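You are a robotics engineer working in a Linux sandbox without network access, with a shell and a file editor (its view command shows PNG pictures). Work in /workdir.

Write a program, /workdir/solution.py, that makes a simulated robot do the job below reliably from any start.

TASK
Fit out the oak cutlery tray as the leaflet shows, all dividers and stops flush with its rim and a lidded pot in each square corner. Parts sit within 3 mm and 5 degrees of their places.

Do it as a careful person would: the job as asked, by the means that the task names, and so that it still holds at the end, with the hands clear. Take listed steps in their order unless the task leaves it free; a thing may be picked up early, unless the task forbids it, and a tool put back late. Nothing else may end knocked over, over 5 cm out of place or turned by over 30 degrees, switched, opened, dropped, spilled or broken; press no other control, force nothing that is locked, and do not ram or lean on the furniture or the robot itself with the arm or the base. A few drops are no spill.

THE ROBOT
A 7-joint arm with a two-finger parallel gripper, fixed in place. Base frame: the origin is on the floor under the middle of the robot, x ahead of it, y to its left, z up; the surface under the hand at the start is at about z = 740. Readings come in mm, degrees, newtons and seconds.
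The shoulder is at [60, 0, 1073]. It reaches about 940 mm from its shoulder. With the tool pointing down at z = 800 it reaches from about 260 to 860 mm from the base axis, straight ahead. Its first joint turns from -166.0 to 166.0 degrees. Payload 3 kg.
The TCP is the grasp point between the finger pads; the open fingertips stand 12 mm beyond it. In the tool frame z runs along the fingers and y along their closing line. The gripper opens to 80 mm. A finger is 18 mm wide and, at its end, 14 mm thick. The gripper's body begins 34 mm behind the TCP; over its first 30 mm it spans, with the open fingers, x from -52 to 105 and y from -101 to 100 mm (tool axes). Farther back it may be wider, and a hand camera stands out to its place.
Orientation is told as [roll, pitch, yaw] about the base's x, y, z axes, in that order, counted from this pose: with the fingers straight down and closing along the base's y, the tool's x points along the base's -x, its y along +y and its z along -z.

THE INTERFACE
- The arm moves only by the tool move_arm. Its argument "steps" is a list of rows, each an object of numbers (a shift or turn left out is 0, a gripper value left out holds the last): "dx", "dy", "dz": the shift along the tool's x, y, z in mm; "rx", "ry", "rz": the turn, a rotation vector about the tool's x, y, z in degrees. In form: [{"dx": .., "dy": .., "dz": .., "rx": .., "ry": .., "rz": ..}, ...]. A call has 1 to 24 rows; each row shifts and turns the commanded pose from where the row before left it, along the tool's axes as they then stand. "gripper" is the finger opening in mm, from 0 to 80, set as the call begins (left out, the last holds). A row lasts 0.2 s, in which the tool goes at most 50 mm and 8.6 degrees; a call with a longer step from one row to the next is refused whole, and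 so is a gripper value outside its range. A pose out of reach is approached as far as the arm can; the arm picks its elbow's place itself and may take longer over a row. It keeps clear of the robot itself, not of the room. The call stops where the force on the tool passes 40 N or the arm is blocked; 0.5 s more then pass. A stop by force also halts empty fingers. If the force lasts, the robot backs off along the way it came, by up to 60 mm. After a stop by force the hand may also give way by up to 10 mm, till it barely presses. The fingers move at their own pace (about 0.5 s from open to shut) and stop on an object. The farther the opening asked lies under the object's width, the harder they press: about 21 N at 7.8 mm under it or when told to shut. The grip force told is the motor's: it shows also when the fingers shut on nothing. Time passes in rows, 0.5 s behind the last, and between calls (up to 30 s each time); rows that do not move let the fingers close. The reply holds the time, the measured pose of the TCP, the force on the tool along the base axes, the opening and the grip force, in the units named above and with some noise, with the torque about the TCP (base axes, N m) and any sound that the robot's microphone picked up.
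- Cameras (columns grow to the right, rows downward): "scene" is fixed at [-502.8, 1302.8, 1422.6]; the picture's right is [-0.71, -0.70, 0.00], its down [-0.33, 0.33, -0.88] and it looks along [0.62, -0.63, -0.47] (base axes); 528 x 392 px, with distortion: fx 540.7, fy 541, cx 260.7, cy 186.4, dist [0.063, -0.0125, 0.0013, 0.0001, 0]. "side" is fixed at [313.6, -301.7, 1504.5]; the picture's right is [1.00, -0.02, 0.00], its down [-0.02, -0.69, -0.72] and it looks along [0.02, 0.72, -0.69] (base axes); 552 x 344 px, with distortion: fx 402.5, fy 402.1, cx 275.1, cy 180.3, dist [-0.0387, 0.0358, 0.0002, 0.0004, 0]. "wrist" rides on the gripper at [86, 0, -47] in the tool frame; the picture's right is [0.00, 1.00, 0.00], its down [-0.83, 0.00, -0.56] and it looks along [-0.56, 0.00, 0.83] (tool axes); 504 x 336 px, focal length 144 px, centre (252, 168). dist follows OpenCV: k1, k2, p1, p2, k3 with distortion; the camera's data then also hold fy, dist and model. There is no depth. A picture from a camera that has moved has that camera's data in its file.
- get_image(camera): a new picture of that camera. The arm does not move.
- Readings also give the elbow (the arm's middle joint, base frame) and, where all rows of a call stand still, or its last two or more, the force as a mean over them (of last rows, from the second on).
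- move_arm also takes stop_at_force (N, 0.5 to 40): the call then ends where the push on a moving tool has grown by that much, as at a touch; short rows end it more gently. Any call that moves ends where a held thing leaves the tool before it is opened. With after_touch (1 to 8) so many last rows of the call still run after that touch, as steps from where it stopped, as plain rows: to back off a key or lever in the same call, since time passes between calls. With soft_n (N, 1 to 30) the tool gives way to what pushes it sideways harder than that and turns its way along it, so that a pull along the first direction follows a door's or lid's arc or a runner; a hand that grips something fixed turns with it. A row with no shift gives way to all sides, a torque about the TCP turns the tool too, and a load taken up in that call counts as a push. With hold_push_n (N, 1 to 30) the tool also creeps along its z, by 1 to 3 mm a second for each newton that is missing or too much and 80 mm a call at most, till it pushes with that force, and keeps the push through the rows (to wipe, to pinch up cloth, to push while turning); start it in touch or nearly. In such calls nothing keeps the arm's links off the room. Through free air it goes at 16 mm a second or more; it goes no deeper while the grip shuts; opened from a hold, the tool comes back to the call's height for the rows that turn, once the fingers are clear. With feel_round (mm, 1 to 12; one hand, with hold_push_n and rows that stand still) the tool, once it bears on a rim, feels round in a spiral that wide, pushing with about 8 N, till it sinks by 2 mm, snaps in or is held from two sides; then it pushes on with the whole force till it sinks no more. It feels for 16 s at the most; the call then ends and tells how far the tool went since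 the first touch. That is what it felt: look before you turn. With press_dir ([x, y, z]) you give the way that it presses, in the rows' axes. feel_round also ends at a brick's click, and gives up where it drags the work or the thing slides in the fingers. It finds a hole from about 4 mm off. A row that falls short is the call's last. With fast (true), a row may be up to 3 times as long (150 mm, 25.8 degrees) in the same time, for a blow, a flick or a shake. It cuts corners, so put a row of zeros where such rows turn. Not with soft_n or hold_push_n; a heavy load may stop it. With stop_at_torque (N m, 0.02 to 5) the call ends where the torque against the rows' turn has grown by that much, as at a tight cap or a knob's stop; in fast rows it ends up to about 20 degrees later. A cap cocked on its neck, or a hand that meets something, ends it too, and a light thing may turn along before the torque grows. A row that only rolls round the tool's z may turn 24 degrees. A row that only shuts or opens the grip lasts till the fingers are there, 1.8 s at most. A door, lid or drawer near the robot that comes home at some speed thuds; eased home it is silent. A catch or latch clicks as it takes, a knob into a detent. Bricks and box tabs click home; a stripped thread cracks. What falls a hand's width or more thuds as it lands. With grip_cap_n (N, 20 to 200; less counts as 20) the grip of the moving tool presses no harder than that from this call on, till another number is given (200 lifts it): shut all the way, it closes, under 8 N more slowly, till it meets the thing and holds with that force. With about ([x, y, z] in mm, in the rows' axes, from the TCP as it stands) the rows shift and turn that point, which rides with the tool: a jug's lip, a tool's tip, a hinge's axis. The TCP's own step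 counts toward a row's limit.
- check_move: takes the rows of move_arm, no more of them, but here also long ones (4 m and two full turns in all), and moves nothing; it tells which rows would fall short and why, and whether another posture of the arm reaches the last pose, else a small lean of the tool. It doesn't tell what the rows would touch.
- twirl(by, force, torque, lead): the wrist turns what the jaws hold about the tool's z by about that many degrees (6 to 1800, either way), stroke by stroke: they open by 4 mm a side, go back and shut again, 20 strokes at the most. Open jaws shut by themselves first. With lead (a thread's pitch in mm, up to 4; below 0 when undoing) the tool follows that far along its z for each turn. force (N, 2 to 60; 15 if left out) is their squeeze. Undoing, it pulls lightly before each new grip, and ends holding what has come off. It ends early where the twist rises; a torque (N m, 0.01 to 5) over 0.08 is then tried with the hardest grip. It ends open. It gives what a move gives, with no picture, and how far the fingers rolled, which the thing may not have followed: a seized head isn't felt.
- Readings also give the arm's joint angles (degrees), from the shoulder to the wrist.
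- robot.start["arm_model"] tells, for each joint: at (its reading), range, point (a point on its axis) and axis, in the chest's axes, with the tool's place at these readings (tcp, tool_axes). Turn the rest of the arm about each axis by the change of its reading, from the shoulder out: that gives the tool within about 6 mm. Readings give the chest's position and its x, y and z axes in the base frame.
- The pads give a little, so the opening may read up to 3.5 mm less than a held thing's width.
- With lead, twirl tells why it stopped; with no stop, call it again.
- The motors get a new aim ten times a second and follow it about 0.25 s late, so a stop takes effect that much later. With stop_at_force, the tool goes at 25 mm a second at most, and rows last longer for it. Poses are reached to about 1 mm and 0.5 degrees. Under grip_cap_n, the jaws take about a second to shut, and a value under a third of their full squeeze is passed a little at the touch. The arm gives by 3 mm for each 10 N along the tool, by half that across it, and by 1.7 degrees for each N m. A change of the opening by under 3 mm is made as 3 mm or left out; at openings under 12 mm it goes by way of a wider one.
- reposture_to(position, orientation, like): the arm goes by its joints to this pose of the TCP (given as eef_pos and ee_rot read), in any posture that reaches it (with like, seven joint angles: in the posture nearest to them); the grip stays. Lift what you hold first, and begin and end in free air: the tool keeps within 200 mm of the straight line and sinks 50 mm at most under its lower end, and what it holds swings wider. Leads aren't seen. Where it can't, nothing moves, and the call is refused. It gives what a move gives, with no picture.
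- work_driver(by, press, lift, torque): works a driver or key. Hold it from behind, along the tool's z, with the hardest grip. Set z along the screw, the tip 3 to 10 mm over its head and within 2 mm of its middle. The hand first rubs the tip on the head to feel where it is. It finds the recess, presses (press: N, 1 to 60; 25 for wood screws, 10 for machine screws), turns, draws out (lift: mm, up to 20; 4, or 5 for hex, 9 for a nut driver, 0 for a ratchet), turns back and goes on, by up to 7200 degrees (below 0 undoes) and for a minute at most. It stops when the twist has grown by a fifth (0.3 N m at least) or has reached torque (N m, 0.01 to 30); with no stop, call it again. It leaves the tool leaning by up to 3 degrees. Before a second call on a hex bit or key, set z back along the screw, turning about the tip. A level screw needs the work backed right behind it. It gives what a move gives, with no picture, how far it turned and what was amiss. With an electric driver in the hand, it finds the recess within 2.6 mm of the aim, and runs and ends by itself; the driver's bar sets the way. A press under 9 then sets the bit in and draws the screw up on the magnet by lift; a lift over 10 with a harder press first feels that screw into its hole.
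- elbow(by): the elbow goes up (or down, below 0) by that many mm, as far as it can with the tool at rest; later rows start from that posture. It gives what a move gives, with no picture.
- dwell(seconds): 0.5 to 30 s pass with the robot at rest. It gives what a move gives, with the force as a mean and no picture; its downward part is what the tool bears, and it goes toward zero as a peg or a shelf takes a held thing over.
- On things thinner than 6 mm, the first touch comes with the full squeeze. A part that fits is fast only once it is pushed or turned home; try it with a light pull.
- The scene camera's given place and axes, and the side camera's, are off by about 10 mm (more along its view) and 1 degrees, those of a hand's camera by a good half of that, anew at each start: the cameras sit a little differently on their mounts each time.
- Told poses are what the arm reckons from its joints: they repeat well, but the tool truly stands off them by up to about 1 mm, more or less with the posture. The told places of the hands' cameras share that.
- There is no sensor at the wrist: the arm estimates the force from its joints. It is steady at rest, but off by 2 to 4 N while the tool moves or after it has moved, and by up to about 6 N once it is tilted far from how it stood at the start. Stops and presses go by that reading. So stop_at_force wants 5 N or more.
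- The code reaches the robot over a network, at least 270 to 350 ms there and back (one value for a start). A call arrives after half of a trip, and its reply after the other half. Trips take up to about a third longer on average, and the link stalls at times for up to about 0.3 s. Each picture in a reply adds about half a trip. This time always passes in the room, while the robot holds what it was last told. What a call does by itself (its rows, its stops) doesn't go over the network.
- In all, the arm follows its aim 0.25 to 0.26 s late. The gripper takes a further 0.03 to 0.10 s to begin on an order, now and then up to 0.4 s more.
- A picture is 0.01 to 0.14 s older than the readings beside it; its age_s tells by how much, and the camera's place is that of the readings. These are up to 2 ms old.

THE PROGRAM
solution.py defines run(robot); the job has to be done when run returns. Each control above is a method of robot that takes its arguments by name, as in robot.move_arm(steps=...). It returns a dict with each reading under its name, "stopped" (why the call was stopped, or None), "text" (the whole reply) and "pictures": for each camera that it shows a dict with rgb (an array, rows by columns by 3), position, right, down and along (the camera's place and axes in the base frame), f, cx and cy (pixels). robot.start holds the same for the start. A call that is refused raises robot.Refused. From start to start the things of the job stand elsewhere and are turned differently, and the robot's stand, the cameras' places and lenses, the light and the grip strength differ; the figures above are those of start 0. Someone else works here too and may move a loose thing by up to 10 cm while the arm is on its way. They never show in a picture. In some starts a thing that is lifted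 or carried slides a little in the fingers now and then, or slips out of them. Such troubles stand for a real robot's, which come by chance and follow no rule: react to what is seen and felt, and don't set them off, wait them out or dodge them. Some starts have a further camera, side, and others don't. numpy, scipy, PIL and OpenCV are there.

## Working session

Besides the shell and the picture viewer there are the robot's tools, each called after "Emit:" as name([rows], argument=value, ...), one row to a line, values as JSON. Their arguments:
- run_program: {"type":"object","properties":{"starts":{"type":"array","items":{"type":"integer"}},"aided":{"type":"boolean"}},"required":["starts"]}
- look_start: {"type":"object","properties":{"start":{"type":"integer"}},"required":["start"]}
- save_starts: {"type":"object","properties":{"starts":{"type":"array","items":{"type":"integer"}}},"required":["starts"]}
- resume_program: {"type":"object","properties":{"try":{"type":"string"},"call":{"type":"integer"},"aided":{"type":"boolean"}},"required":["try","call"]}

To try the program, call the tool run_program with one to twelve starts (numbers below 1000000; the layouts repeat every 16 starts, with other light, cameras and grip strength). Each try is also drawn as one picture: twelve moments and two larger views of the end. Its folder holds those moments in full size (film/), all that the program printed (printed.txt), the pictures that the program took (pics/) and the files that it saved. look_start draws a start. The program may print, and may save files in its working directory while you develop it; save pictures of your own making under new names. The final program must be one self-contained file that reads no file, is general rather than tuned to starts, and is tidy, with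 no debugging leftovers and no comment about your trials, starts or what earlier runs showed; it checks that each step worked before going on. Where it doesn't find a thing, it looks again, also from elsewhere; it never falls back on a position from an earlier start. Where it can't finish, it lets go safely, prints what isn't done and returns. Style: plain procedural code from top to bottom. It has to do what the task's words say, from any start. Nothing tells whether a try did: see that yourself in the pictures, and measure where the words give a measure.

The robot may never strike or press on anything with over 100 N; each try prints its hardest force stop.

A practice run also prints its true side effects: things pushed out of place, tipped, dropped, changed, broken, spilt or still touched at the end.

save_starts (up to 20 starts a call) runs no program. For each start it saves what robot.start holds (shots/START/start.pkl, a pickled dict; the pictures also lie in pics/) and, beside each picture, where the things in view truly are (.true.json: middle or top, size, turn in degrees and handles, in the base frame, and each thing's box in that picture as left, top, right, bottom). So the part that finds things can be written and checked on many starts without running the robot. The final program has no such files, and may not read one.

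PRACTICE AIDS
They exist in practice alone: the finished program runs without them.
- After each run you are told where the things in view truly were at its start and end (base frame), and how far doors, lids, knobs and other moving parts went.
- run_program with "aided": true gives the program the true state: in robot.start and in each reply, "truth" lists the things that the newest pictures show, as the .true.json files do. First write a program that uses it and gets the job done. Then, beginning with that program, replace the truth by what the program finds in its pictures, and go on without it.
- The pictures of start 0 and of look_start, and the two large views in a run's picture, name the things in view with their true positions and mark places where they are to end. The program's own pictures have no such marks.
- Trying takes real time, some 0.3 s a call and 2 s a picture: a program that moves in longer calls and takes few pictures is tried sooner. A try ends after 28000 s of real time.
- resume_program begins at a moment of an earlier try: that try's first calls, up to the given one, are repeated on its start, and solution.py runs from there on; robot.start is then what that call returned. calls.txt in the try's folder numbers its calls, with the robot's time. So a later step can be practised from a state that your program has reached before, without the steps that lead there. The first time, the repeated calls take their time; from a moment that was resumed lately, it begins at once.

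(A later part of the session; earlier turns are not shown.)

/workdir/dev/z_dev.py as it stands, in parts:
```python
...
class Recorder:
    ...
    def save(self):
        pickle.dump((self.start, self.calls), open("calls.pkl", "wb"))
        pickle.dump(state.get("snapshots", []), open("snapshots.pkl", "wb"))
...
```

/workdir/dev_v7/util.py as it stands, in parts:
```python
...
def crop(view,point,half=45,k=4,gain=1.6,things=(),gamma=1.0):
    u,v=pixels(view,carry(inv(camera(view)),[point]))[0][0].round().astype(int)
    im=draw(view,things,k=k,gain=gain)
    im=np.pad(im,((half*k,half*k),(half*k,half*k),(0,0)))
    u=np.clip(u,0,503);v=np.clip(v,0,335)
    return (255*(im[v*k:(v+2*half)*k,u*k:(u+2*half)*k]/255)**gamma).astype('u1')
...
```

Emit:
run_program(starts=[1000,1001,1002,1003,1004,1005,1006,1007,1008,1009,1010,1011])

```text
start 1000: the program ran to its end; ended at 1232 s after 644 calls; force stops 0; side effects: none; picture: runs/033_start1000/film.png
truly, at the start (base frame, mm): cross divider middle [492.0, 315.0, 766.0], turned 45.0 degrees; housed divider middle [87.0, 679.0, 766.0], turned -45.0 degrees; plain divider middle [153.0, 613.0, 766.0], turned -45.0 degrees; plain divider middle [54.0, 712.0, 766.0], turned -45.0 degrees; housed divider middle [120.0, 646.0, 766.0], turned -45.0 degrees; lane stop middle [438.0, 156.0, 766.0], turned -45.0 degrees; walnut pot middle [518.0, 218.0, 768.0], turned 48.0 degrees; pot lid middle [647.0, 109.0, 753.0], turned -119.0 degrees; lane stop middle [506.0, 88.0, 766.0], turned -45.0 degrees; walnut pot middle [737.0, 261.0, 768.0], turned -17.0 degrees; pot lid middle [552.0, 139.0, 753.0], turned -47.0 degrees
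truly, at the end (base frame, mm): cross divider middle [371.0, 513.0, 768.0], turned 135.0 degrees; housed divider middle [253.0, 534.0, 768.0], turned -45.0 degrees; plain divider middle [300.0, 487.0, 768.0], turned -45.0 degrees; plain divider middle [347.0, 441.0, 768.0], turned -45.0 degrees; housed divider middle [393.0, 395.0, 768.0], turned -45.0 degrees; lane stop middle [205.0, 533.0, 768.0], turned -45.0 degrees; walnut pot middle [302.0, 629.0, 774.0], turned 135.0 degrees; pot lid middle [488.0, 443.0, 808.0], turned -45.0 degrees; lane stop middle [392.0, 347.0, 768.0], turned 135.0 degrees; walnut pot middle [488.0, 443.0, 774.0], turned -45.0 degrees; pot lid middle [302.0, 629.0, 808.0], turned 45.0 degrees; oak cutlery tray middle [323.0, 464.0, 765.0], turned -45.0 degrees; leaflet middle [558.0, 676.0, 873.0], turned -42.0 degrees
pot: it is no longer where it was
lid: it slipped out of the fingers
lid: it slipped out of the fingers
The tray is fitted out.

start 1001: the program ran to its end; ended at 897 s after 502 calls; force stops 0; side effects: none; picture: runs/033_start1001/film.png
truly, at the start (base frame, mm): cross divider middle [492.0, 245.0, 766.0], turned 45.0 degrees; housed divider middle [87.0, 608.0, 766.0], turned -45.0 degrees; plain divider middle [153.0, 542.0, 766.0], turned -45.0 degrees; plain divider middle [54.0, 641.0, 766.0], turned -45.0 degrees; housed divider middle [120.0, 575.0, 766.0], turned -45.0 degrees; lane stop middle [438.0, 85.0, 766.0], turned -45.0 degrees; walnut pot middle [583.0, 176.0, 768.0], turned 177.0 degrees; pot lid middle [503.0, 127.0, 753.0], turned 123.0 degrees; lane stop middle [506.0, 18.0, 766.0], turned -45.0 degrees; walnut pot middle [612.0, -37.0, 768.0], turned 155.0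 degrees; pot lid middle [624.0, 287.0, 753.0], turned 62.0 degrees; oak cutlery tray middle [322.0, 392.0, 765.0], turned -45.0 degrees
truly, at the end (base frame, mm): cross divider middle [370.0, 441.0, 768.0], turned 135.0 degrees; housed divider middle [252.0, 462.0, 768.0], turned -45.0 degrees; plain divider middle [298.0, 416.0, 768.0], turned -45.0 degrees; plain divider middle [345.0, 370.0, 768.0], turned -45.0 degrees; housed divider middle [391.0, 323.0, 768.0], turned -45.0 degrees; lane stop middle [203.0, 462.0, 768.0], turned 135.0 degrees; walnut pot middle [300.0, 558.0, 774.0], turned -135.0 degrees; pot lid middle [487.0, 372.0, 808.0], turned 135.0 degrees; lane stop middle [390.0, 275.0, 768.0], turned 135.0 degrees; walnut pot middle [486.0, 372.0, 774.0], turned 135.0 degrees; pot lid middle [300.0, 558.0, 808.0], turned 135.0 degrees; oak cutlery tray middle [322.0, 393.0, 765.0], turned -45.0 degrees; leaflet middle [506.0, 671.0, 873.0], turned -34.0 degrees
The tray is fitted out.

start 1002: the program ran to its end; ended at 933 s after 510 calls; force stops 0; side effects: none; picture: runs/033_start1002/film.png
truly, at the start (base frame, mm): cross divider middle [521.0, -75.0, 766.0], turned 0.0 degrees; housed divider middle [492.0, 468.0, 766.0], turned -90.0 degrees; plain divider middle [492.0, 375.0, 766.0], turned -90.0 degrees; plain divider middle [492.0, 515.0, 766.0], turned -90.0 degrees; housed divider middle [492.0, 422.0, 766.0], turned -90.0 degrees; lane stop middle [370.0, -150.0, 766.0], turned -90.0 degrees; walnut pot middle [605.0, -186.0, 768.0], turned -141.0 degrees; pot lid middle [442.0, -157.0, 753.0], turned -18.0 degrees; lane stop middle [370.0, -245.0, 766.0], turned -90.0 degrees; walnut pot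 middle [428.0, -348.0, 768.0], turned 90.0 degrees; pot lid middle [586.0, -293.0, 753.0], turned 62.0 degrees; oak cutlery tray middle [505.0, 150.0, 765.0], turned -90.0 degrees
truly, at the end (base frame, mm): cross divider middle [573.0, 150.0, 768.0], turned 90.0 degrees; housed divider middle [504.0, 248.0, 768.0], turned -90.0 degrees; plain divider middle [504.0, 183.0, 768.0], turned -90.0 degrees; plain divider middle [504.0, 117.0, 768.0], turned -90.0 degrees; housed divider middle [505.0, 52.0, 768.0], turned -90.0 degrees; lane stop middle [469.0, 282.0, 768.0], turned -90.0 degrees; walnut pot middle [606.0, 280.0, 774.0], turned -90.0 degrees; pot lid middle [605.0, 280.0, 808.0], turned 0.0 degrees; lane stop middle [470.0, 17.0, 768.0], turned 90.0 degrees; walnut pot middle [606.0, 18.0, 774.0], turned 90.0 degrees; pot lid middle [606.0, 18.0, 808.0], turned 90.0 degrees; oak cutlery tray middle [505.0, 150.0, 765.0], turned -90.0 degrees; leaflet middle [839.0, 181.0, 873.0], turned -93.0 degrees
lid: it is no longer where it was
The tray is fitted out.

start 1003: the program ran to its end; ended at 1740 s after 809 calls; force stops 0; side effects: none; picture: runs/033_start1003/film.png
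truly, at the start (base frame, mm): cross divider middle [571.0, -175.0, 766.0], turned 0.0 degrees; housed divider middle [542.0, 368.0, 766.0], turned -90.0 degrees; plain divider middle [542.0, 275.0, 766.0], turned -90.0 degrees; plain divider middle [542.0, 415.0, 766.0], turned -90.0 degrees; housed divider middle [542.0, 322.0, 766.0], turned -90.0 degrees; lane stop middle [420.0, -250.0, 766.0], turned -90.0 degrees; walnut pot middle [666.0, -251.0, 768.0], turned -108.0 degrees; pot lid middle [566.0, -260.0, 753.0], turned 111.0 degrees; lane stop middle [420.0, -345.0, 766.0], turned -90.0 degrees; walnut pot middle [567.0, -477.0, 768.0], turned -35.0 degrees; pot lid middle [678.0, -370.0, 753.0], turned -121.0 degrees
truly, at the end (base frame, mm): cross divider middle [623.0, 50.0, 768.0], turned 90.0 degrees; housed divider middle [555.0, 149.0, 768.0], turned -90.0 degrees; plain divider middle [555.0, 83.0, 768.0], turned -90.0 degrees; plain divider middle [555.0, 18.0, 768.0], turned -90.0 degrees; housed divider middle [555.0, -48.0, 768.0], turned -90.0 degrees; lane stop middle [520.0, 183.0, 768.0], turned 90.0 degrees; walnut pot middle [656.0, 181.0, 774.0], turned 0.0 degrees; pot lid middle [655.0, -81.0, 808.0], turned 91.0 degrees; lane stop middle [519.0, -82.0, 768.0], turned 90.0 degrees; walnut pot middle [656.0, -81.0, 774.0], turned 0.0 degrees; pot lid middle [655.0, 181.0, 808.0], turned -90.0 degrees; oak cutlery tray middle [555.0, 50.0, 765.0], turned -90.0 degrees; leaflet middle [894.0, 74.0, 873.0], turned -76.0 degrees
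cross divider: it slipped out of the fingers
plain divider: it slipped out of the fingers
plain divider: it is no longer where it was
lane stop: it slipped out of the fingers
The tray is fitted out.

start 1004: the program ran to its end; ended at 927 s after 501 calls; force stops 0; side effects: none; picture: runs/033_start1004/film.png
truly, at the start (base frame, mm): cross divider middle [528.0, 421.0, 766.0], turned 45.0 degrees; housed divider middle [123.0, 785.0, 766.0], turned -45.0 degrees; plain divider middle [189.0, 719.0, 766.0], turned -45.0 degrees; plain divider middle [90.0, 818.0, 766.0], turned -45.0 degrees; housed divider middle [156.0, 752.0, 766.0], turned -45.0 degrees; lane stop middle [474.0, 262.0, 766.0], turned -45.0 degrees; walnut pot middle [633.0, 187.0, 768.0], turned 31.0 degrees; pot lid middle [634.0, 412.0, 753.0], turned 94.0 degrees; lane stop middle [541.0, 194.0, 766.0], turned -45.0 degrees; walnut pot middle [780.0, 314.0, 768.0], turned -60.0 degrees; pot lid middle [647.0, 293.0, 753.0], turned 155.0 degrees
truly, at the end (base frame, mm): cross divider middle [406.0, 618.0, 768.0], turned 135.0 degrees; housed divider middle [288.0, 639.0, 768.0], turned -45.0 degrees; plain divider middle [335.0, 592.0, 768.0], turned -45.0 degrees; plain divider middle [381.0, 546.0, 768.0], turned -45.0 degrees; housed divider middle [427.0, 500.0, 768.0], turned -45.0 degrees; lane stop middle [240.0, 638.0, 768.0], turned -45.0 degrees; walnut pot middle [337.0, 734.0, 774.0], turned 135.0 degrees; pot lid middle [337.0, 734.0, 808.0], turned 135.0 degrees; lane stop middle [426.0, 451.0, 768.0], turned -45.0 degrees; walnut pot middle [522.0, 549.0, 774.0], turned -45.0 degrees; pot lid middle [523.0, 548.0, 808.0], turned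 -136.0 degrees; oak cutlery tray middle [358.0, 569.0, 765.0], turned -45.0 degrees; leaflet middle [476.0, 842.0, 873.0], turned -50.0 degrees
pot: it slipped out of the fingers
The tray is fitted out.

start 1005: the program ran to its end; ended at 1172 s after 658 calls; force stops 0; side effects: none; picture: runs/033_start1005/film.png
truly, at the start (base frame, mm): cross divider middle [492.0, 315.0, 766.0], turned 45.0 degrees; housed divider middle [87.0, 679.0, 766.0], turned -45.0 degrees; plain divider middle [153.0, 613.0, 766.0], turned -45.0 degrees; plain divider middle [54.0, 712.0, 766.0], turned -45.0 degrees; housed divider middle [120.0, 646.0, 766.0], turned -45.0 degrees; lane stop middle [438.0, 156.0, 766.0], turned -45.0 degrees; walnut pot middle [575.0, 131.0, 768.0], turned -150.0 degrees; pot lid middle [486.0, 195.0, 753.0], turned 12.0 degrees; lane stop middle [506.0, 88.0, 766.0], turned -45.0 degrees; walnut pot middle [717.0, 195.0, 768.0], turned 157.0 degrees; pot lid middle [689.0, 455.0, 753.0], turned 52.0 degrees; oak cutlery tray middle [322.0, 463.0, 765.0], turned -45.0 degrees
truly, at the end (base frame, mm): cross divider middle [370.0, 512.0, 768.0], turned 135.0 degrees; housed divider middle [253.0, 533.0, 768.0], turned -45.0 degrees; plain divider middle [299.0, 487.0, 768.0], turned -45.0 degrees; plain divider middle [346.0, 440.0, 768.0], turned -45.0 degrees; housed divider middle [392.0, 394.0, 768.0], turned -45.0 degrees; lane stop middle [204.0, 532.0, 768.0], turned -45.0 degrees; walnut pot middle [301.0, 629.0, 774.0], turned -45.0 degrees; pot lid middle [301.0, 628.0, 808.0], turned 45.0 degrees; lane stop middle [391.0, 346.0, 768.0], turned 135.0 degrees; walnut pot middle [486.0, 443.0, 774.0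], turned 135.0 degrees; pot lid middle [486.0, 444.0, 808.0], turned 44.0 degrees; oak cutlery tray middle [322.0, 464.0, 765.0], turned -45.0 degrees; leaflet middle [483.0, 721.0, 873.0], turned -41.0 degrees
pot: it is no longer where it was
The tray is fitted out.

start 1006: the program ran to its end; ended at 868 s after 480 calls; force stops 0; side effects: none; picture: runs/033_start1006/film.png
truly, at the start (base frame, mm): cross divider middle [563.0, 386.0, 766.0], turned 45.0 degrees; housed divider middle [158.0, 750.0, 766.0], turned -45.0 degrees; plain divider middle [224.0, 684.0, 766.0], turned -45.0 degrees; plain divider middle [125.0, 783.0, 766.0], turned -45.0 degrees; housed divider middle [191.0, 717.0, 766.0], turned -45.0 degrees; lane stop middle [509.0, 226.0, 766.0], turned -45.0 degrees; walnut pot middle [682.0, 367.0, 768.0], turned 172.0 degrees; pot lid middle [574.0, 307.0, 753.0], turned -141.0 degrees; lane stop middle [576.0, 159.0, 766.0], turned -45.0 degrees; walnut pot middle [760.0, 164.0, 768.0], turned -127.0 degrees; pot lid middle [713.0, 236.0, 753.0], turned -55.0 degrees; oak cutlery tray middle [392.0, 534.0, 765.0], turned -45.0 degrees
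truly, at the end (base frame, mm): cross divider middle [441.0, 583.0, 768.0], turned 135.0 degrees; housed divider middle [324.0, 604.0, 768.0], turned -45.0 degrees; plain divider middle [370.0, 557.0, 768.0], turned -45.0 degrees; plain divider middle [416.0, 511.0, 768.0], turned -45.0 degrees; housed divider middle [462.0, 465.0, 768.0], turned -45.0 degrees; lane stop middle [274.0, 604.0, 768.0], turned -45.0 degrees; walnut pot middle [372.0, 699.0, 774.0], turned -135.0 degrees; pot lid middle [372.0, 699.0, 808.0], turned -135.0 degrees; lane stop middle [461.0, 417.0, 768.0], turned -45.0 degrees; walnut pot middle [558.0, 513.0, 774.0], turned -135.0 degrees; pot lid middle [558.0, 514.0, 808.0], turned -45.0 degrees; oak cutlery tray middle [393.0, 534.0, 765.0], turned -45.0 degrees; leaflet middle [630.0, 776.0, 873.0], turned -37.0 degrees
The tray is fitted out.

start 1007: the program ran to its end; ended at 1007 s after 573 calls; force stops 0; side effects: none; picture: runs/033_start1007/film.png
truly, at the start (base frame, mm): cross divider middle [492.0, 315.0, 766.0], turned 45.0 degrees; housed divider middle [87.0, 679.0, 766.0], turned -45.0 degrees; plain divider middle [153.0, 613.0, 766.0], turned -45.0 degrees; plain divider middle [54.0, 712.0, 766.0], turned -45.0 degrees; housed divider middle [120.0, 646.0, 766.0], turned -45.0 degrees; lane stop middle [438.0, 156.0, 766.0], turned -45.0 degrees; walnut pot middle [757.0, 234.0, 768.0], turned -166.0 degrees; pot lid middle [677.0, 469.0, 753.0], turned 46.0 degrees; lane stop middle [506.0, 88.0, 766.0], turned -45.0 degrees; walnut pot middle [680.0, 182.0, 768.0], turned -116.0 degrees; pot lid middle [612.0, 74.0, 753.0], turned -71.0 degrees; oak cutlery tray middle [322.0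, 463.0, 765.0], turned -45.0 degrees; leaflet middle [492.0, 705.0, 873.0], turned -54.0 degrees
truly, at the end (base frame, mm): cross divider middle [370.0, 511.0, 768.0], turned 135.0 degrees; housed divider middle [252.0, 532.0, 768.0], turned -45.0 degrees; plain divider middle [299.0, 486.0, 768.0], turned -45.0 degrees; plain divider middle [345.0, 440.0, 768.0], turned -45.0 degrees; housed divider middle [391.0, 393.0, 768.0], turned -45.0 degrees; lane stop middle [204.0, 531.0, 768.0], turned -45.0 degrees; walnut pot middle [486.0, 441.0, 774.0], turned -135.0 degrees; pot lid middle [300.0, 626.0, 808.0], turned 45.0 degrees; lane stop middle [390.0, 344.0, 768.0], turned 136.0 degrees; walnut pot middle [300.0, 626.0, 774.0], turned -45.0 degrees; pot lid middle [487.0, 441.0, 808.0], turned -44.0 degrees; oak cutlery tray middle [322.0, 463.0, 765.0], turned -45.0 degrees; leaflet middle [492.0, 705.0, 873.0], turned -54.0 degrees
The tray is fitted out.

start 1008: the program ran to its end; ended at 1046 s after 588 calls; force stops 0; side effects: none; picture: runs/033_start1008/film.png
truly, at the start (base frame, mm): cross divider middle [457.0, 351.0, 766.0], turned 45.0 degrees; housed divider middle [52.0, 714.0, 766.0], turned -45.0 degrees; plain divider middle [118.0, 648.0, 766.0], turned -45.0 degrees; plain divider middle [19.0, 747.0, 766.0], turned -45.0 degrees; housed divider middle [85.0, 681.0, 766.0], turned -45.0 degrees; lane stop middle [403.0, 191.0, 766.0], turned -45.0 degrees; walnut pot middle [566.0, 276.0, 768.0], turned 7.0 degrees; pot lid middle [481.0, 216.0, 753.0], turned -37.0 degrees; lane stop middle [470.0, 124.0, 766.0], turned -45.0 degrees; walnut pot middle [677.0, 246.0, 768.0], turned 94.0 degrees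; pot lid middle [579.0, 114.0, 753.0], turned 126.0 degrees
truly, at the end (base frame, mm): cross divider middle [335.0, 547.0, 768.0], turned 135.0 degrees; housed divider middle [217.0, 568.0, 768.0], turned -45.0 degrees; plain divider middle [263.0, 522.0, 768.0], turned -45.0 degrees; plain divider middle [310.0, 476.0, 768.0], turned -45.0 degrees; housed divider middle [356.0, 430.0, 768.0], turned -45.0 degrees; lane stop middle [168.0, 567.0, 768.0], turned -45.0 degrees; walnut pot middle [264.0, 664.0, 774.0], turned 45.0 degrees; pot lid middle [265.0, 663.0, 808.0], turned 45.0 degrees; lane stop middle [355.0, 381.0, 768.0], turned -45.0 degrees; walnut pot middle [451.0, 479.0, 774.0], turned 45.0 degrees; pot lid middle [452.0, 479.0, 808.0], turned 135.0 degrees; oak cutlery tray middle [286.0, 499.0, 765.0], turned -45.0 degrees; leaflet middle [500.0, 763.0, 873.0], turned -62.0 degrees
pot: it slipped out of the fingers
lid: it can't be made out in the fingers
The tray is fitted out.

start 1009: the program ran to its end; ended at 955 s after 522 calls; force stops 0; side effects: none; picture: runs/033_start1009/film.png
truly, at the start (base frame, mm): cross divider middle [671.0, -175.0, 766.0], turned 0.0 degrees; housed divider middle [642.0, 368.0, 766.0], turned -90.0 degrees; plain divider middle [642.0, 275.0, 766.0], turned -90.0 degrees; plain divider middle [642.0, 415.0, 766.0], turned -90.0 degrees; housed divider middle [642.0, 322.0, 766.0], turned -90.0 degrees; lane stop middle [520.0, -250.0, 766.0], turned -90.0 degrees; walnut pot middle [810.0, -367.0, 768.0], turned -56.0 degrees; pot lid middle [545.0, -440.0, 753.0], turned -35.0 degrees; lane stop middle [520.0, -345.0, 766.0], turned -90.0 degrees; walnut pot middle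 [704.0, -287.0, 768.0], turned -40.0 degrees; pot lid middle [715.0, -390.0, 753.0], turned 140.0 degrees; oak cutlery tray middle [655.0, 50.0, 765.0], turned -90.0 degrees
truly, at the end (base frame, mm): cross divider middle [723.0, 50.0, 768.0], turned 90.0 degrees; housed divider middle [655.0, 148.0, 768.0], turned -90.0 degrees; plain divider middle [655.0, 83.0, 768.0], turned -90.0 degrees; plain divider middle [655.0, 17.0, 768.0], turned -90.0 degrees; housed divider middle [655.0, -48.0, 768.0], turned -90.0 degrees; lane stop middle [621.0, 182.0, 768.0], turned -90.0 degrees; walnut pot middle [755.0, -82.0, 774.0], turned 180.0 degrees; pot lid middle [755.0, -82.0, 808.0], turned 0.0 degrees; lane stop middle [620.0, -83.0, 768.0], turned 90.0 degrees; walnut pot middle [756.0, 181.0, 774.0], turned 0.0 degrees; pot lid middle [756.0, 181.0, 808.0], turned -180.0 degrees; oak cutlery tray middle [655.0, 50.0, 765.0], turned -90.0 degrees; leaflet middle [983.0, -25.0, 873.0], turned -81.0 degrees
lane stop: it slipped out of the fingers
The tray is fitted out.

start 1010: the program ran to its end; ended at 990 s after 542 calls; force stops 0; side effects: none; picture: runs/033_start1010/film.png
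truly, at the start (base frame, mm): cross divider middle [528.0, 421.0, 766.0], turned 45.0 degrees; housed divider middle [123.0, 785.0, 766.0], turned -45.0 degrees; plain divider middle [189.0, 719.0, 766.0], turned -45.0 degrees; plain divider middle [90.0, 818.0, 766.0], turned -45.0 degrees; housed divider middle [156.0, 752.0, 766.0], turned -45.0 degrees; lane stop middle [474.0, 262.0, 766.0], turned -45.0 degrees; walnut pot middle [657.0, 130.0, 768.0], turned -21.0 degrees; pot lid middle [731.0, 463.0, 753.0], turned -168.0 degrees; lane stop middle [541.0, 194.0, 766.0], turned -45.0 degrees; walnut pot middle [553.0, 324.0, 768.0], turned 101.0 degrees; pot lid middle [611.0, 399.0, 753.0], turned 107.0 degrees; oak cutlery tray middle [357.0, 569.0, 765.0], turned -45.0 degrees
truly, at the end (base frame, mm): cross divider middle [405.0, 618.0, 768.0], turned 135.0 degrees; housed divider middle [287.0, 640.0, 768.0], turned -45.0 degrees; plain divider middle [333.0, 593.0, 768.0], turned -45.0 degrees; plain divider middle [380.0, 547.0, 768.0], turned -45.0 degrees; housed divider middle [426.0, 501.0, 768.0], turned -45.0 degrees; lane stop middle [238.0, 639.0, 768.0], turned -45.0 degrees; walnut pot middle [521.0, 549.0, 774.0], turned -45.0 degrees; pot lid middle [520.0, 549.0, 808.0], turned -46.0 degrees; lane stop middle [424.0, 452.0, 768.0], turned -45.0 degrees; walnut pot middle [335.0, 734.0, 774.0], turned 135.0 degrees; pot lid middle [335.0, 734.0, 808.0], turned 135.0 degrees; oak cutlery tray middle [356.0, 570.0, 765.0], turned -45.0 degrees; leaflet middle [561.0, 857.0, 873.0], turned -59.0 degrees
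lid: it is no longer where it was
The tray is fitted out.

start 1011: the program ran to its end; ended at 896 s after 495 calls; force stops 0; side effects: none; picture: runs/033_start1011/film.png
truly, at the start (base frame, mm): cross divider middle [528.0, 421.0, 766.0], turned 45.0 degrees; housed divider middle [123.0, 785.0, 766.0], turned -45.0 degrees; plain divider middle [189.0, 719.0, 766.0], turned -45.0 degrees; plain divider middle [90.0, 818.0, 766.0], turned -45.0 degrees; housed divider middle [156.0, 752.0, 766.0], turned -45.0 degrees; lane stop middle [474.0, 262.0, 766.0], turned -45.0 degrees; walnut pot middle [647.0, 297.0, 768.0], turned -78.0 degrees; pot lid middle [578.0, 369.0, 753.0], turned -23.0 degrees; lane stop middle [541.0, 194.0, 766.0], turned -45.0 degrees; walnut pot middle [719.0, 367.0, 768.0], turned -116.0 degrees; pot lid middle [689.0, 172.0, 753.0], turned -23.0 degrees; oak cutlery tray middle [357.0, 569.0, 765.0], turned -45.0 degrees
truly, at the end (base frame, mm): cross divider middle [406.0, 618.0, 768.0], turned 135.0 degrees; housed divider middle [288.0, 639.0, 768.0], turned -45.0 degrees; plain divider middle [335.0, 592.0, 768.0], turned -45.0 degrees; plain divider middle [381.0, 546.0, 768.0], turned -45.0 degrees; housed divider middle [427.0, 500.0, 768.0], turned -45.0 degrees; lane stop middle [239.0, 638.0, 768.0], turned -45.0 degrees; walnut pot middle [337.0, 734.0, 774.0], turned 45.0 degrees; pot lid middle [337.0, 734.0, 808.0], turned 45.0 degrees; lane stop middle [426.0, 451.0, 768.0], turned -45.0 degrees; walnut pot middle [522.0, 548.0, 774.0], turned -135.0 degrees; pot lid middle [522.0, 548.0, 808.0], turned 45.0 degrees; oak cutlery tray middle [357.0, 569.0, 765.0], turned -45.0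 degrees; leaflet middle [606.0, 769.0, 873.0], turned -39.0 degrees
The tray is fitted out.
```

```bash
md5sum /workdir/solution.py /workdir/dev/final_a.py; ls /workdir/runs | tail -13; ls /workdir/runs/033_start1003; ls /workdir/runs/033_start1003/film; cat /workdir/runs/033_start1003/printed.txt; tail -3 /workdir/runs/033_start1003/calls.txt
```

```text
2d3898c80de152922f6272b02e09c46c  /workdir/solution.py
2d3898c80de152922f6272b02e09c46c  /workdir/dev/final_a.py
032_start80
033_start1000
033_start1001
033_start1002
033_start1003
033_start1004
033_start1005
033_start1006
033_start1007
033_start1008
033_start1009
033_start1010
033_start1011
calls.txt
film
film.png
pics
printed.txt
solution.py
00_0s.png
01_50s.png
02_90s.png
03_177s.png
04_249s.png
05_412s.png
06_583s.png
07_852s.png
08_1007s.png
09_1242s.png
10_1455s.png
11_1740s.png
cross divider: it slipped out of the fingers
plain divider: it slipped out of the fingers
plain divider: it is no longer where it was
lane stop: it slipped out of the fingers
The tray is fitted out.
807 1736.7 s dwell
808 1737.1 s get_image
809 1740.3 s move_arm
```

View /workdir/runs/033_start1003/film.png

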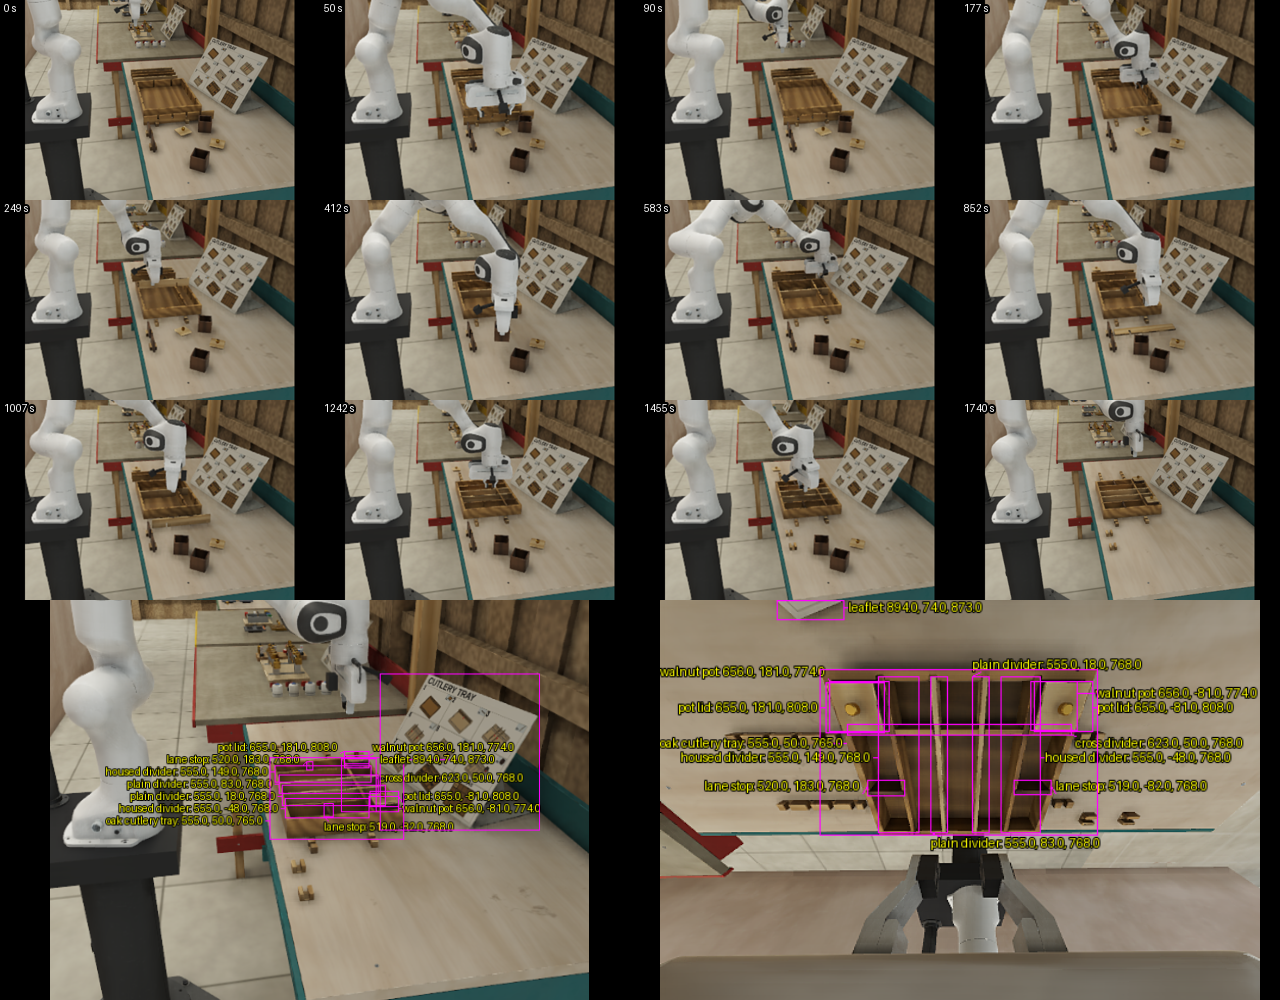

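```bash
cd /workdir/dev; cat > measure.py <<'E'
import numpy as np
# order: cross, housed, plain, plain, housed, stop, pot, lid, stop, pot, lid, tray ; x y z yaw
R={
1000:"371 513 768 135;253 534 768 -45;300 487 768 -45;347 441 768 -45;393 395 768 -45;205 533 768 -45;302 629 774 135;488 443 808 -45;392 347 768 135;488 443 774 -45;302 629 808 45;323 464 765 -45",
1001:"370 441 768 135;252 462 768 -45;298 416 768 -45;345 370 768 -45;391 323 768 -45;203 462 768 135;300 558 774 -135;487 372 808 135;390 275 768 135;486 372 774 135;300 558 808 135;322 393 765 -45",
1002:"573 150 768 90;504 248 768 -90;504 183 768 -90;504 117 768 -90;505 52 768 -90;469 282 768 -90;606 280 774 -90;605 280 808 0;470 17 768 90;606 18 774 90;606 18 808 90;505 150 765 -90",
1003:"623 50 768 90;555 149 768 -90;555 83 768 -90;555 18 768 -90;555 -48 768 -90;520 183 768 90;656 181 774 0;655 -81 808 91;519 -82 768 90;656 -81 774 0;655 181 808 -90;555 50 765 -90",
1004:"406 618 768 135;288 639 768 -45;335 592 768 -45;381 546 768 -45;427 500 768 -45;240 638 768 -45;337 734 774 135;337 734 808 135;426 451 768 -45;522 549 774 -45;523 548 808 -136;358 569 765 -45",
1005:"370 512 768 135;253 533 768 -45;299 487 768 -45;346 440 768 -45;392 394 768 -45;204 532 768 -45;301 629 774 -45;301 628 808 45;391 346 768 135;486 443 774 135;486 444 808 44;322 464 765 -45",
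1006:"441 583 768 135;324 604 768 -45;370 557 768 -45;416 511 768 -45;462 465 768 -45;274 604 768 -45;372 699 774 -135;372 699 808 -135;461 417 768 -45;558 513 774 -135;558 514 808 -45;393 534 765 -45",
1007:"370 511 768 135;252 532 768 -45;299 486 768 -45;345 440 768 -45;391 393 768 -45;204 531 768 -45;486 441 774 -135;300 626 808 45;390 344 768 136;300 626 774 -45;487 441 808 -44;322 463 765 -45",
1008:"335 547 768 135;217 568 768 -45;263 522 768 -45;310 476 768 -45;356 430 768 -45;168 567 768 -45;264 664 774 45;265 663 808 45;355 381 768 -45;451 479 774 45;452 479 808 135;286 499 765 -45",
1009:"723 50 768 90;655 148 768 -90;655 83 768 -90;655 17 768 -90;655 -48 768 -90;621 182 768 -90;755 -82 774 180;755 -82 808 0;620 -83 768 90;756 181 774 0;756 181 808 -180;655 50 765 -90",
1010:"405 618 768 135;287 640 768 -45;333 593 768 -45;380 547 768 -45;426 501 768 -45;238 639 768 -45;521 549 774 -45;520 549 808 -46;424 452 768 -45;335 734 774 135;335 734 808 135;356 570 765 -45",
1011:"406 618 768 135;288 639 768 -45;335 592 768 -45;381 546 768 -45;427 500 768 -45;239 638 768 -45;337 734 774 45;337 734 808 45;426 451 768 -45;522 548 774 -135;522 548 808 45;357 569 765 -45"}
K="cross housed plain plain housed stop pot lid stop pot lid".split()
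S={"cross":[(0,68.4,768)],"housed":[(-98.4,0,768),(98.4,0,768)],"plain":[(-32.8,0,768),(32.8,0,768)],"stop":[(-132.2,-35,768),(132.2,-35,768)],"pot":[(-131.2,101.2,774),(131.2,101.2,774)],"lid":[(-131.2,101.2,808),(131.2,101.2,808)]}
for s,t in R.items():
    P=np.array([[float(x) for x in p.split()] for p in t.split(';')]); T=P[-1]; a=np.radians(T[3]); Rm=np.array([[np.cos(a),np.sin(a)],[-np.sin(a),np.cos(a)]])
    used=set(); E=[]
    for k,p in zip(K,P):
        q=np.r_[Rm@(p[:2]-T[:2]),p[2]]; d=[np.linalg.norm(q-x) for x in S[k]]; i=int(np.argmin(d)); used.add((k,i))
        E.append((d[i],k,abs(q[2]-S[k][i][2]),abs((p[3]-T[3]+45)%90-45)))
    print(s,'seats filled',len(used),'worst %.1f mm (%s)'%max(E)[:2],'height',max(e[2] for e in E),'turn',max(e[3] for e in E))
E
python3 measure.py; cat /workdir/runs/033_start10*/printed.txt | sort | uniq -c; grep -l slipped /workdir/runs/033_start10*/printed.txt | wc -l
python3 - <<'E'
from PIL import Image
import glob
fs=sorted(glob.glob('/workdir/runs/033_start10*/film.png'))
W,H=400,330
M=Image.new('RGB',(4*W,3*H))
for i,f in enumerate(fs):
    p=sorted(glob.glob(f.replace('film.png','pics/*wrist.png')))[-1]
    M.paste(Image.open(p).convert('RGB').crop((112,30,392,261)).resize((W,H),Image.LANCZOS),((i%4)*W,(i//4)*H))
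M.save('/workdir/dev/ends_033.png')
E
```

```text
1000 seats filled 11 worst 1.3 mm (stop) height 0.0 turn 0.0
1001 seats filled 11 worst 1.0 mm (pot) height 0.0 turn 0.0
1002 seats filled 11 worst 1.7 mm (lid) height 0.0 turn 0.0
1003 seats filled 11 worst 1.2 mm (lid) height 0.0 turn 1.0
1004 seats filled 11 worst 1.3 mm (pot) height 0.0 turn 1.0
1005 seats filled 11 worst 1.3 mm (lid) height 0.0 turn 1.0
1006 seats filled 11 worst 1.5 mm (stop) height 0.0 turn 0.0
1007 seats filled 11 worst 1.5 mm (pot) height 0.0 turn 1.0
1008 seats filled 11 worst 2.1 mm (lid) height 0.0 turn 0.0
1009 seats filled 11 worst 1.4 mm (pot) height 0.0 turn 0.0
1010 seats filled 11 worst 0.8 mm (plain) height 0.0 turn 1.0
1011 seats filled 11 worst 1.4 mm (pot) height 0.0 turn 0.0
     12 The tray is fitted out.
      1 cross divider: it slipped out of the fingers
      2 lane stop: it slipped out of the fingers
      1 lid: it can't be made out in the fingers
      2 lid: it is no longer where it was
      2 lid: it slipped out of the fingers
      1 plain divider: it is no longer where it was
      1 plain divider: it slipped out of the fingers
      2 pot: it is no longer where it was
      2 pot: it slipped out of the fingers
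5
```

View /workdir/dev/ends_033.png

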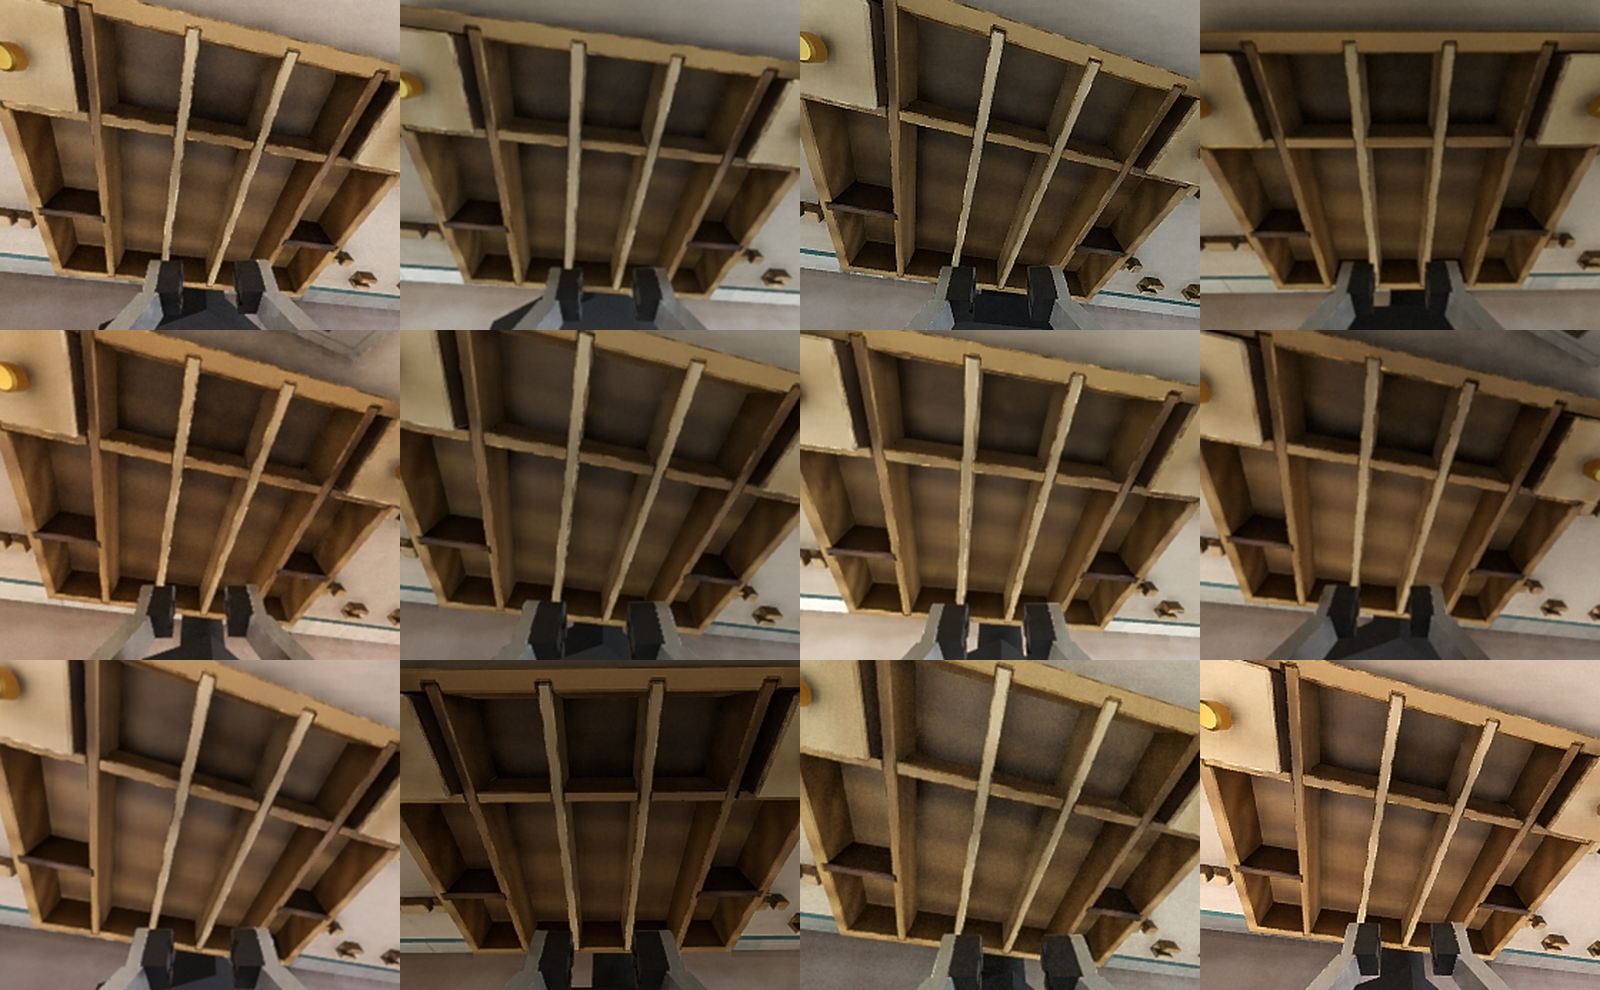

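```bash
cd /workdir; for d in runs/033_start10*; do cmp -s $d/solution.py solution.py && echo -n "same " ; done; echo; grep -n "#" solution.py | cut -c1-140; grep -n "open(\|pickle\|truth\|import " solution.py; ls runs | sed 's/.*_start//' | sort -n | uniq -c | awk '$2>=1000'
```

```text
same same same same same same same same same same same same 
15:# ---------------------------------------------------------------- geometry
66:# ---------------------------------------------------------------- the kit
67:# A part's origin is the middle of its underside; a plank's x runs along it.
68:# The tray's x runs along its long side, and its square corners lie toward +y.
204:# ---------------------------------------------------------------- matching edges to pictures
292:    # A bevel that looks wide gives two lines; a narrow one gives one, in its middle or on the contour.
374:# ---------------------------------------------------------------- finding things
519:# For each kind: its colour, the height of the slice that is searched, and the angles to try.
609:# ---------------------------------------------------------------- moving the arm
803:# ---------------------------------------------------------------- surveying the table
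901:# ---------------------------------------------------------------- finding things again
1183:# ---------------------------------------------------------------- choosing grips
1233:    # A divider is best held where the camera just sees its end or its outer notch.
1551:# ---------------------------------------------------------------- picking up and setting down
1696:# ---------------------------------------------------------------- fitting in
1699:# For each attempt: the nudge along and across the part, and the force at which to stop.
1734:        # After a catch the part is moved away from the end that caught, and a divider is swung at that end.
1740:        # The fingers that hold a pot stay above the rim; a lid is pressed home.
1799:# ---------------------------------------------------------------- the job
6:import functools
7:import itertools
9:import cv2
10:import numpy as np
11:from numpy.linalg import inv, norm
12:from scipy.optimize import least_squares
13:from scipy.spatial.transform import Rotation
      1 1000
      1 1001
      1 1002
      1 1003
      1 1004
      1 1005
      1 1006
      1 1007
      1 1008
      1 1009
      1 1010
      1 1011
```

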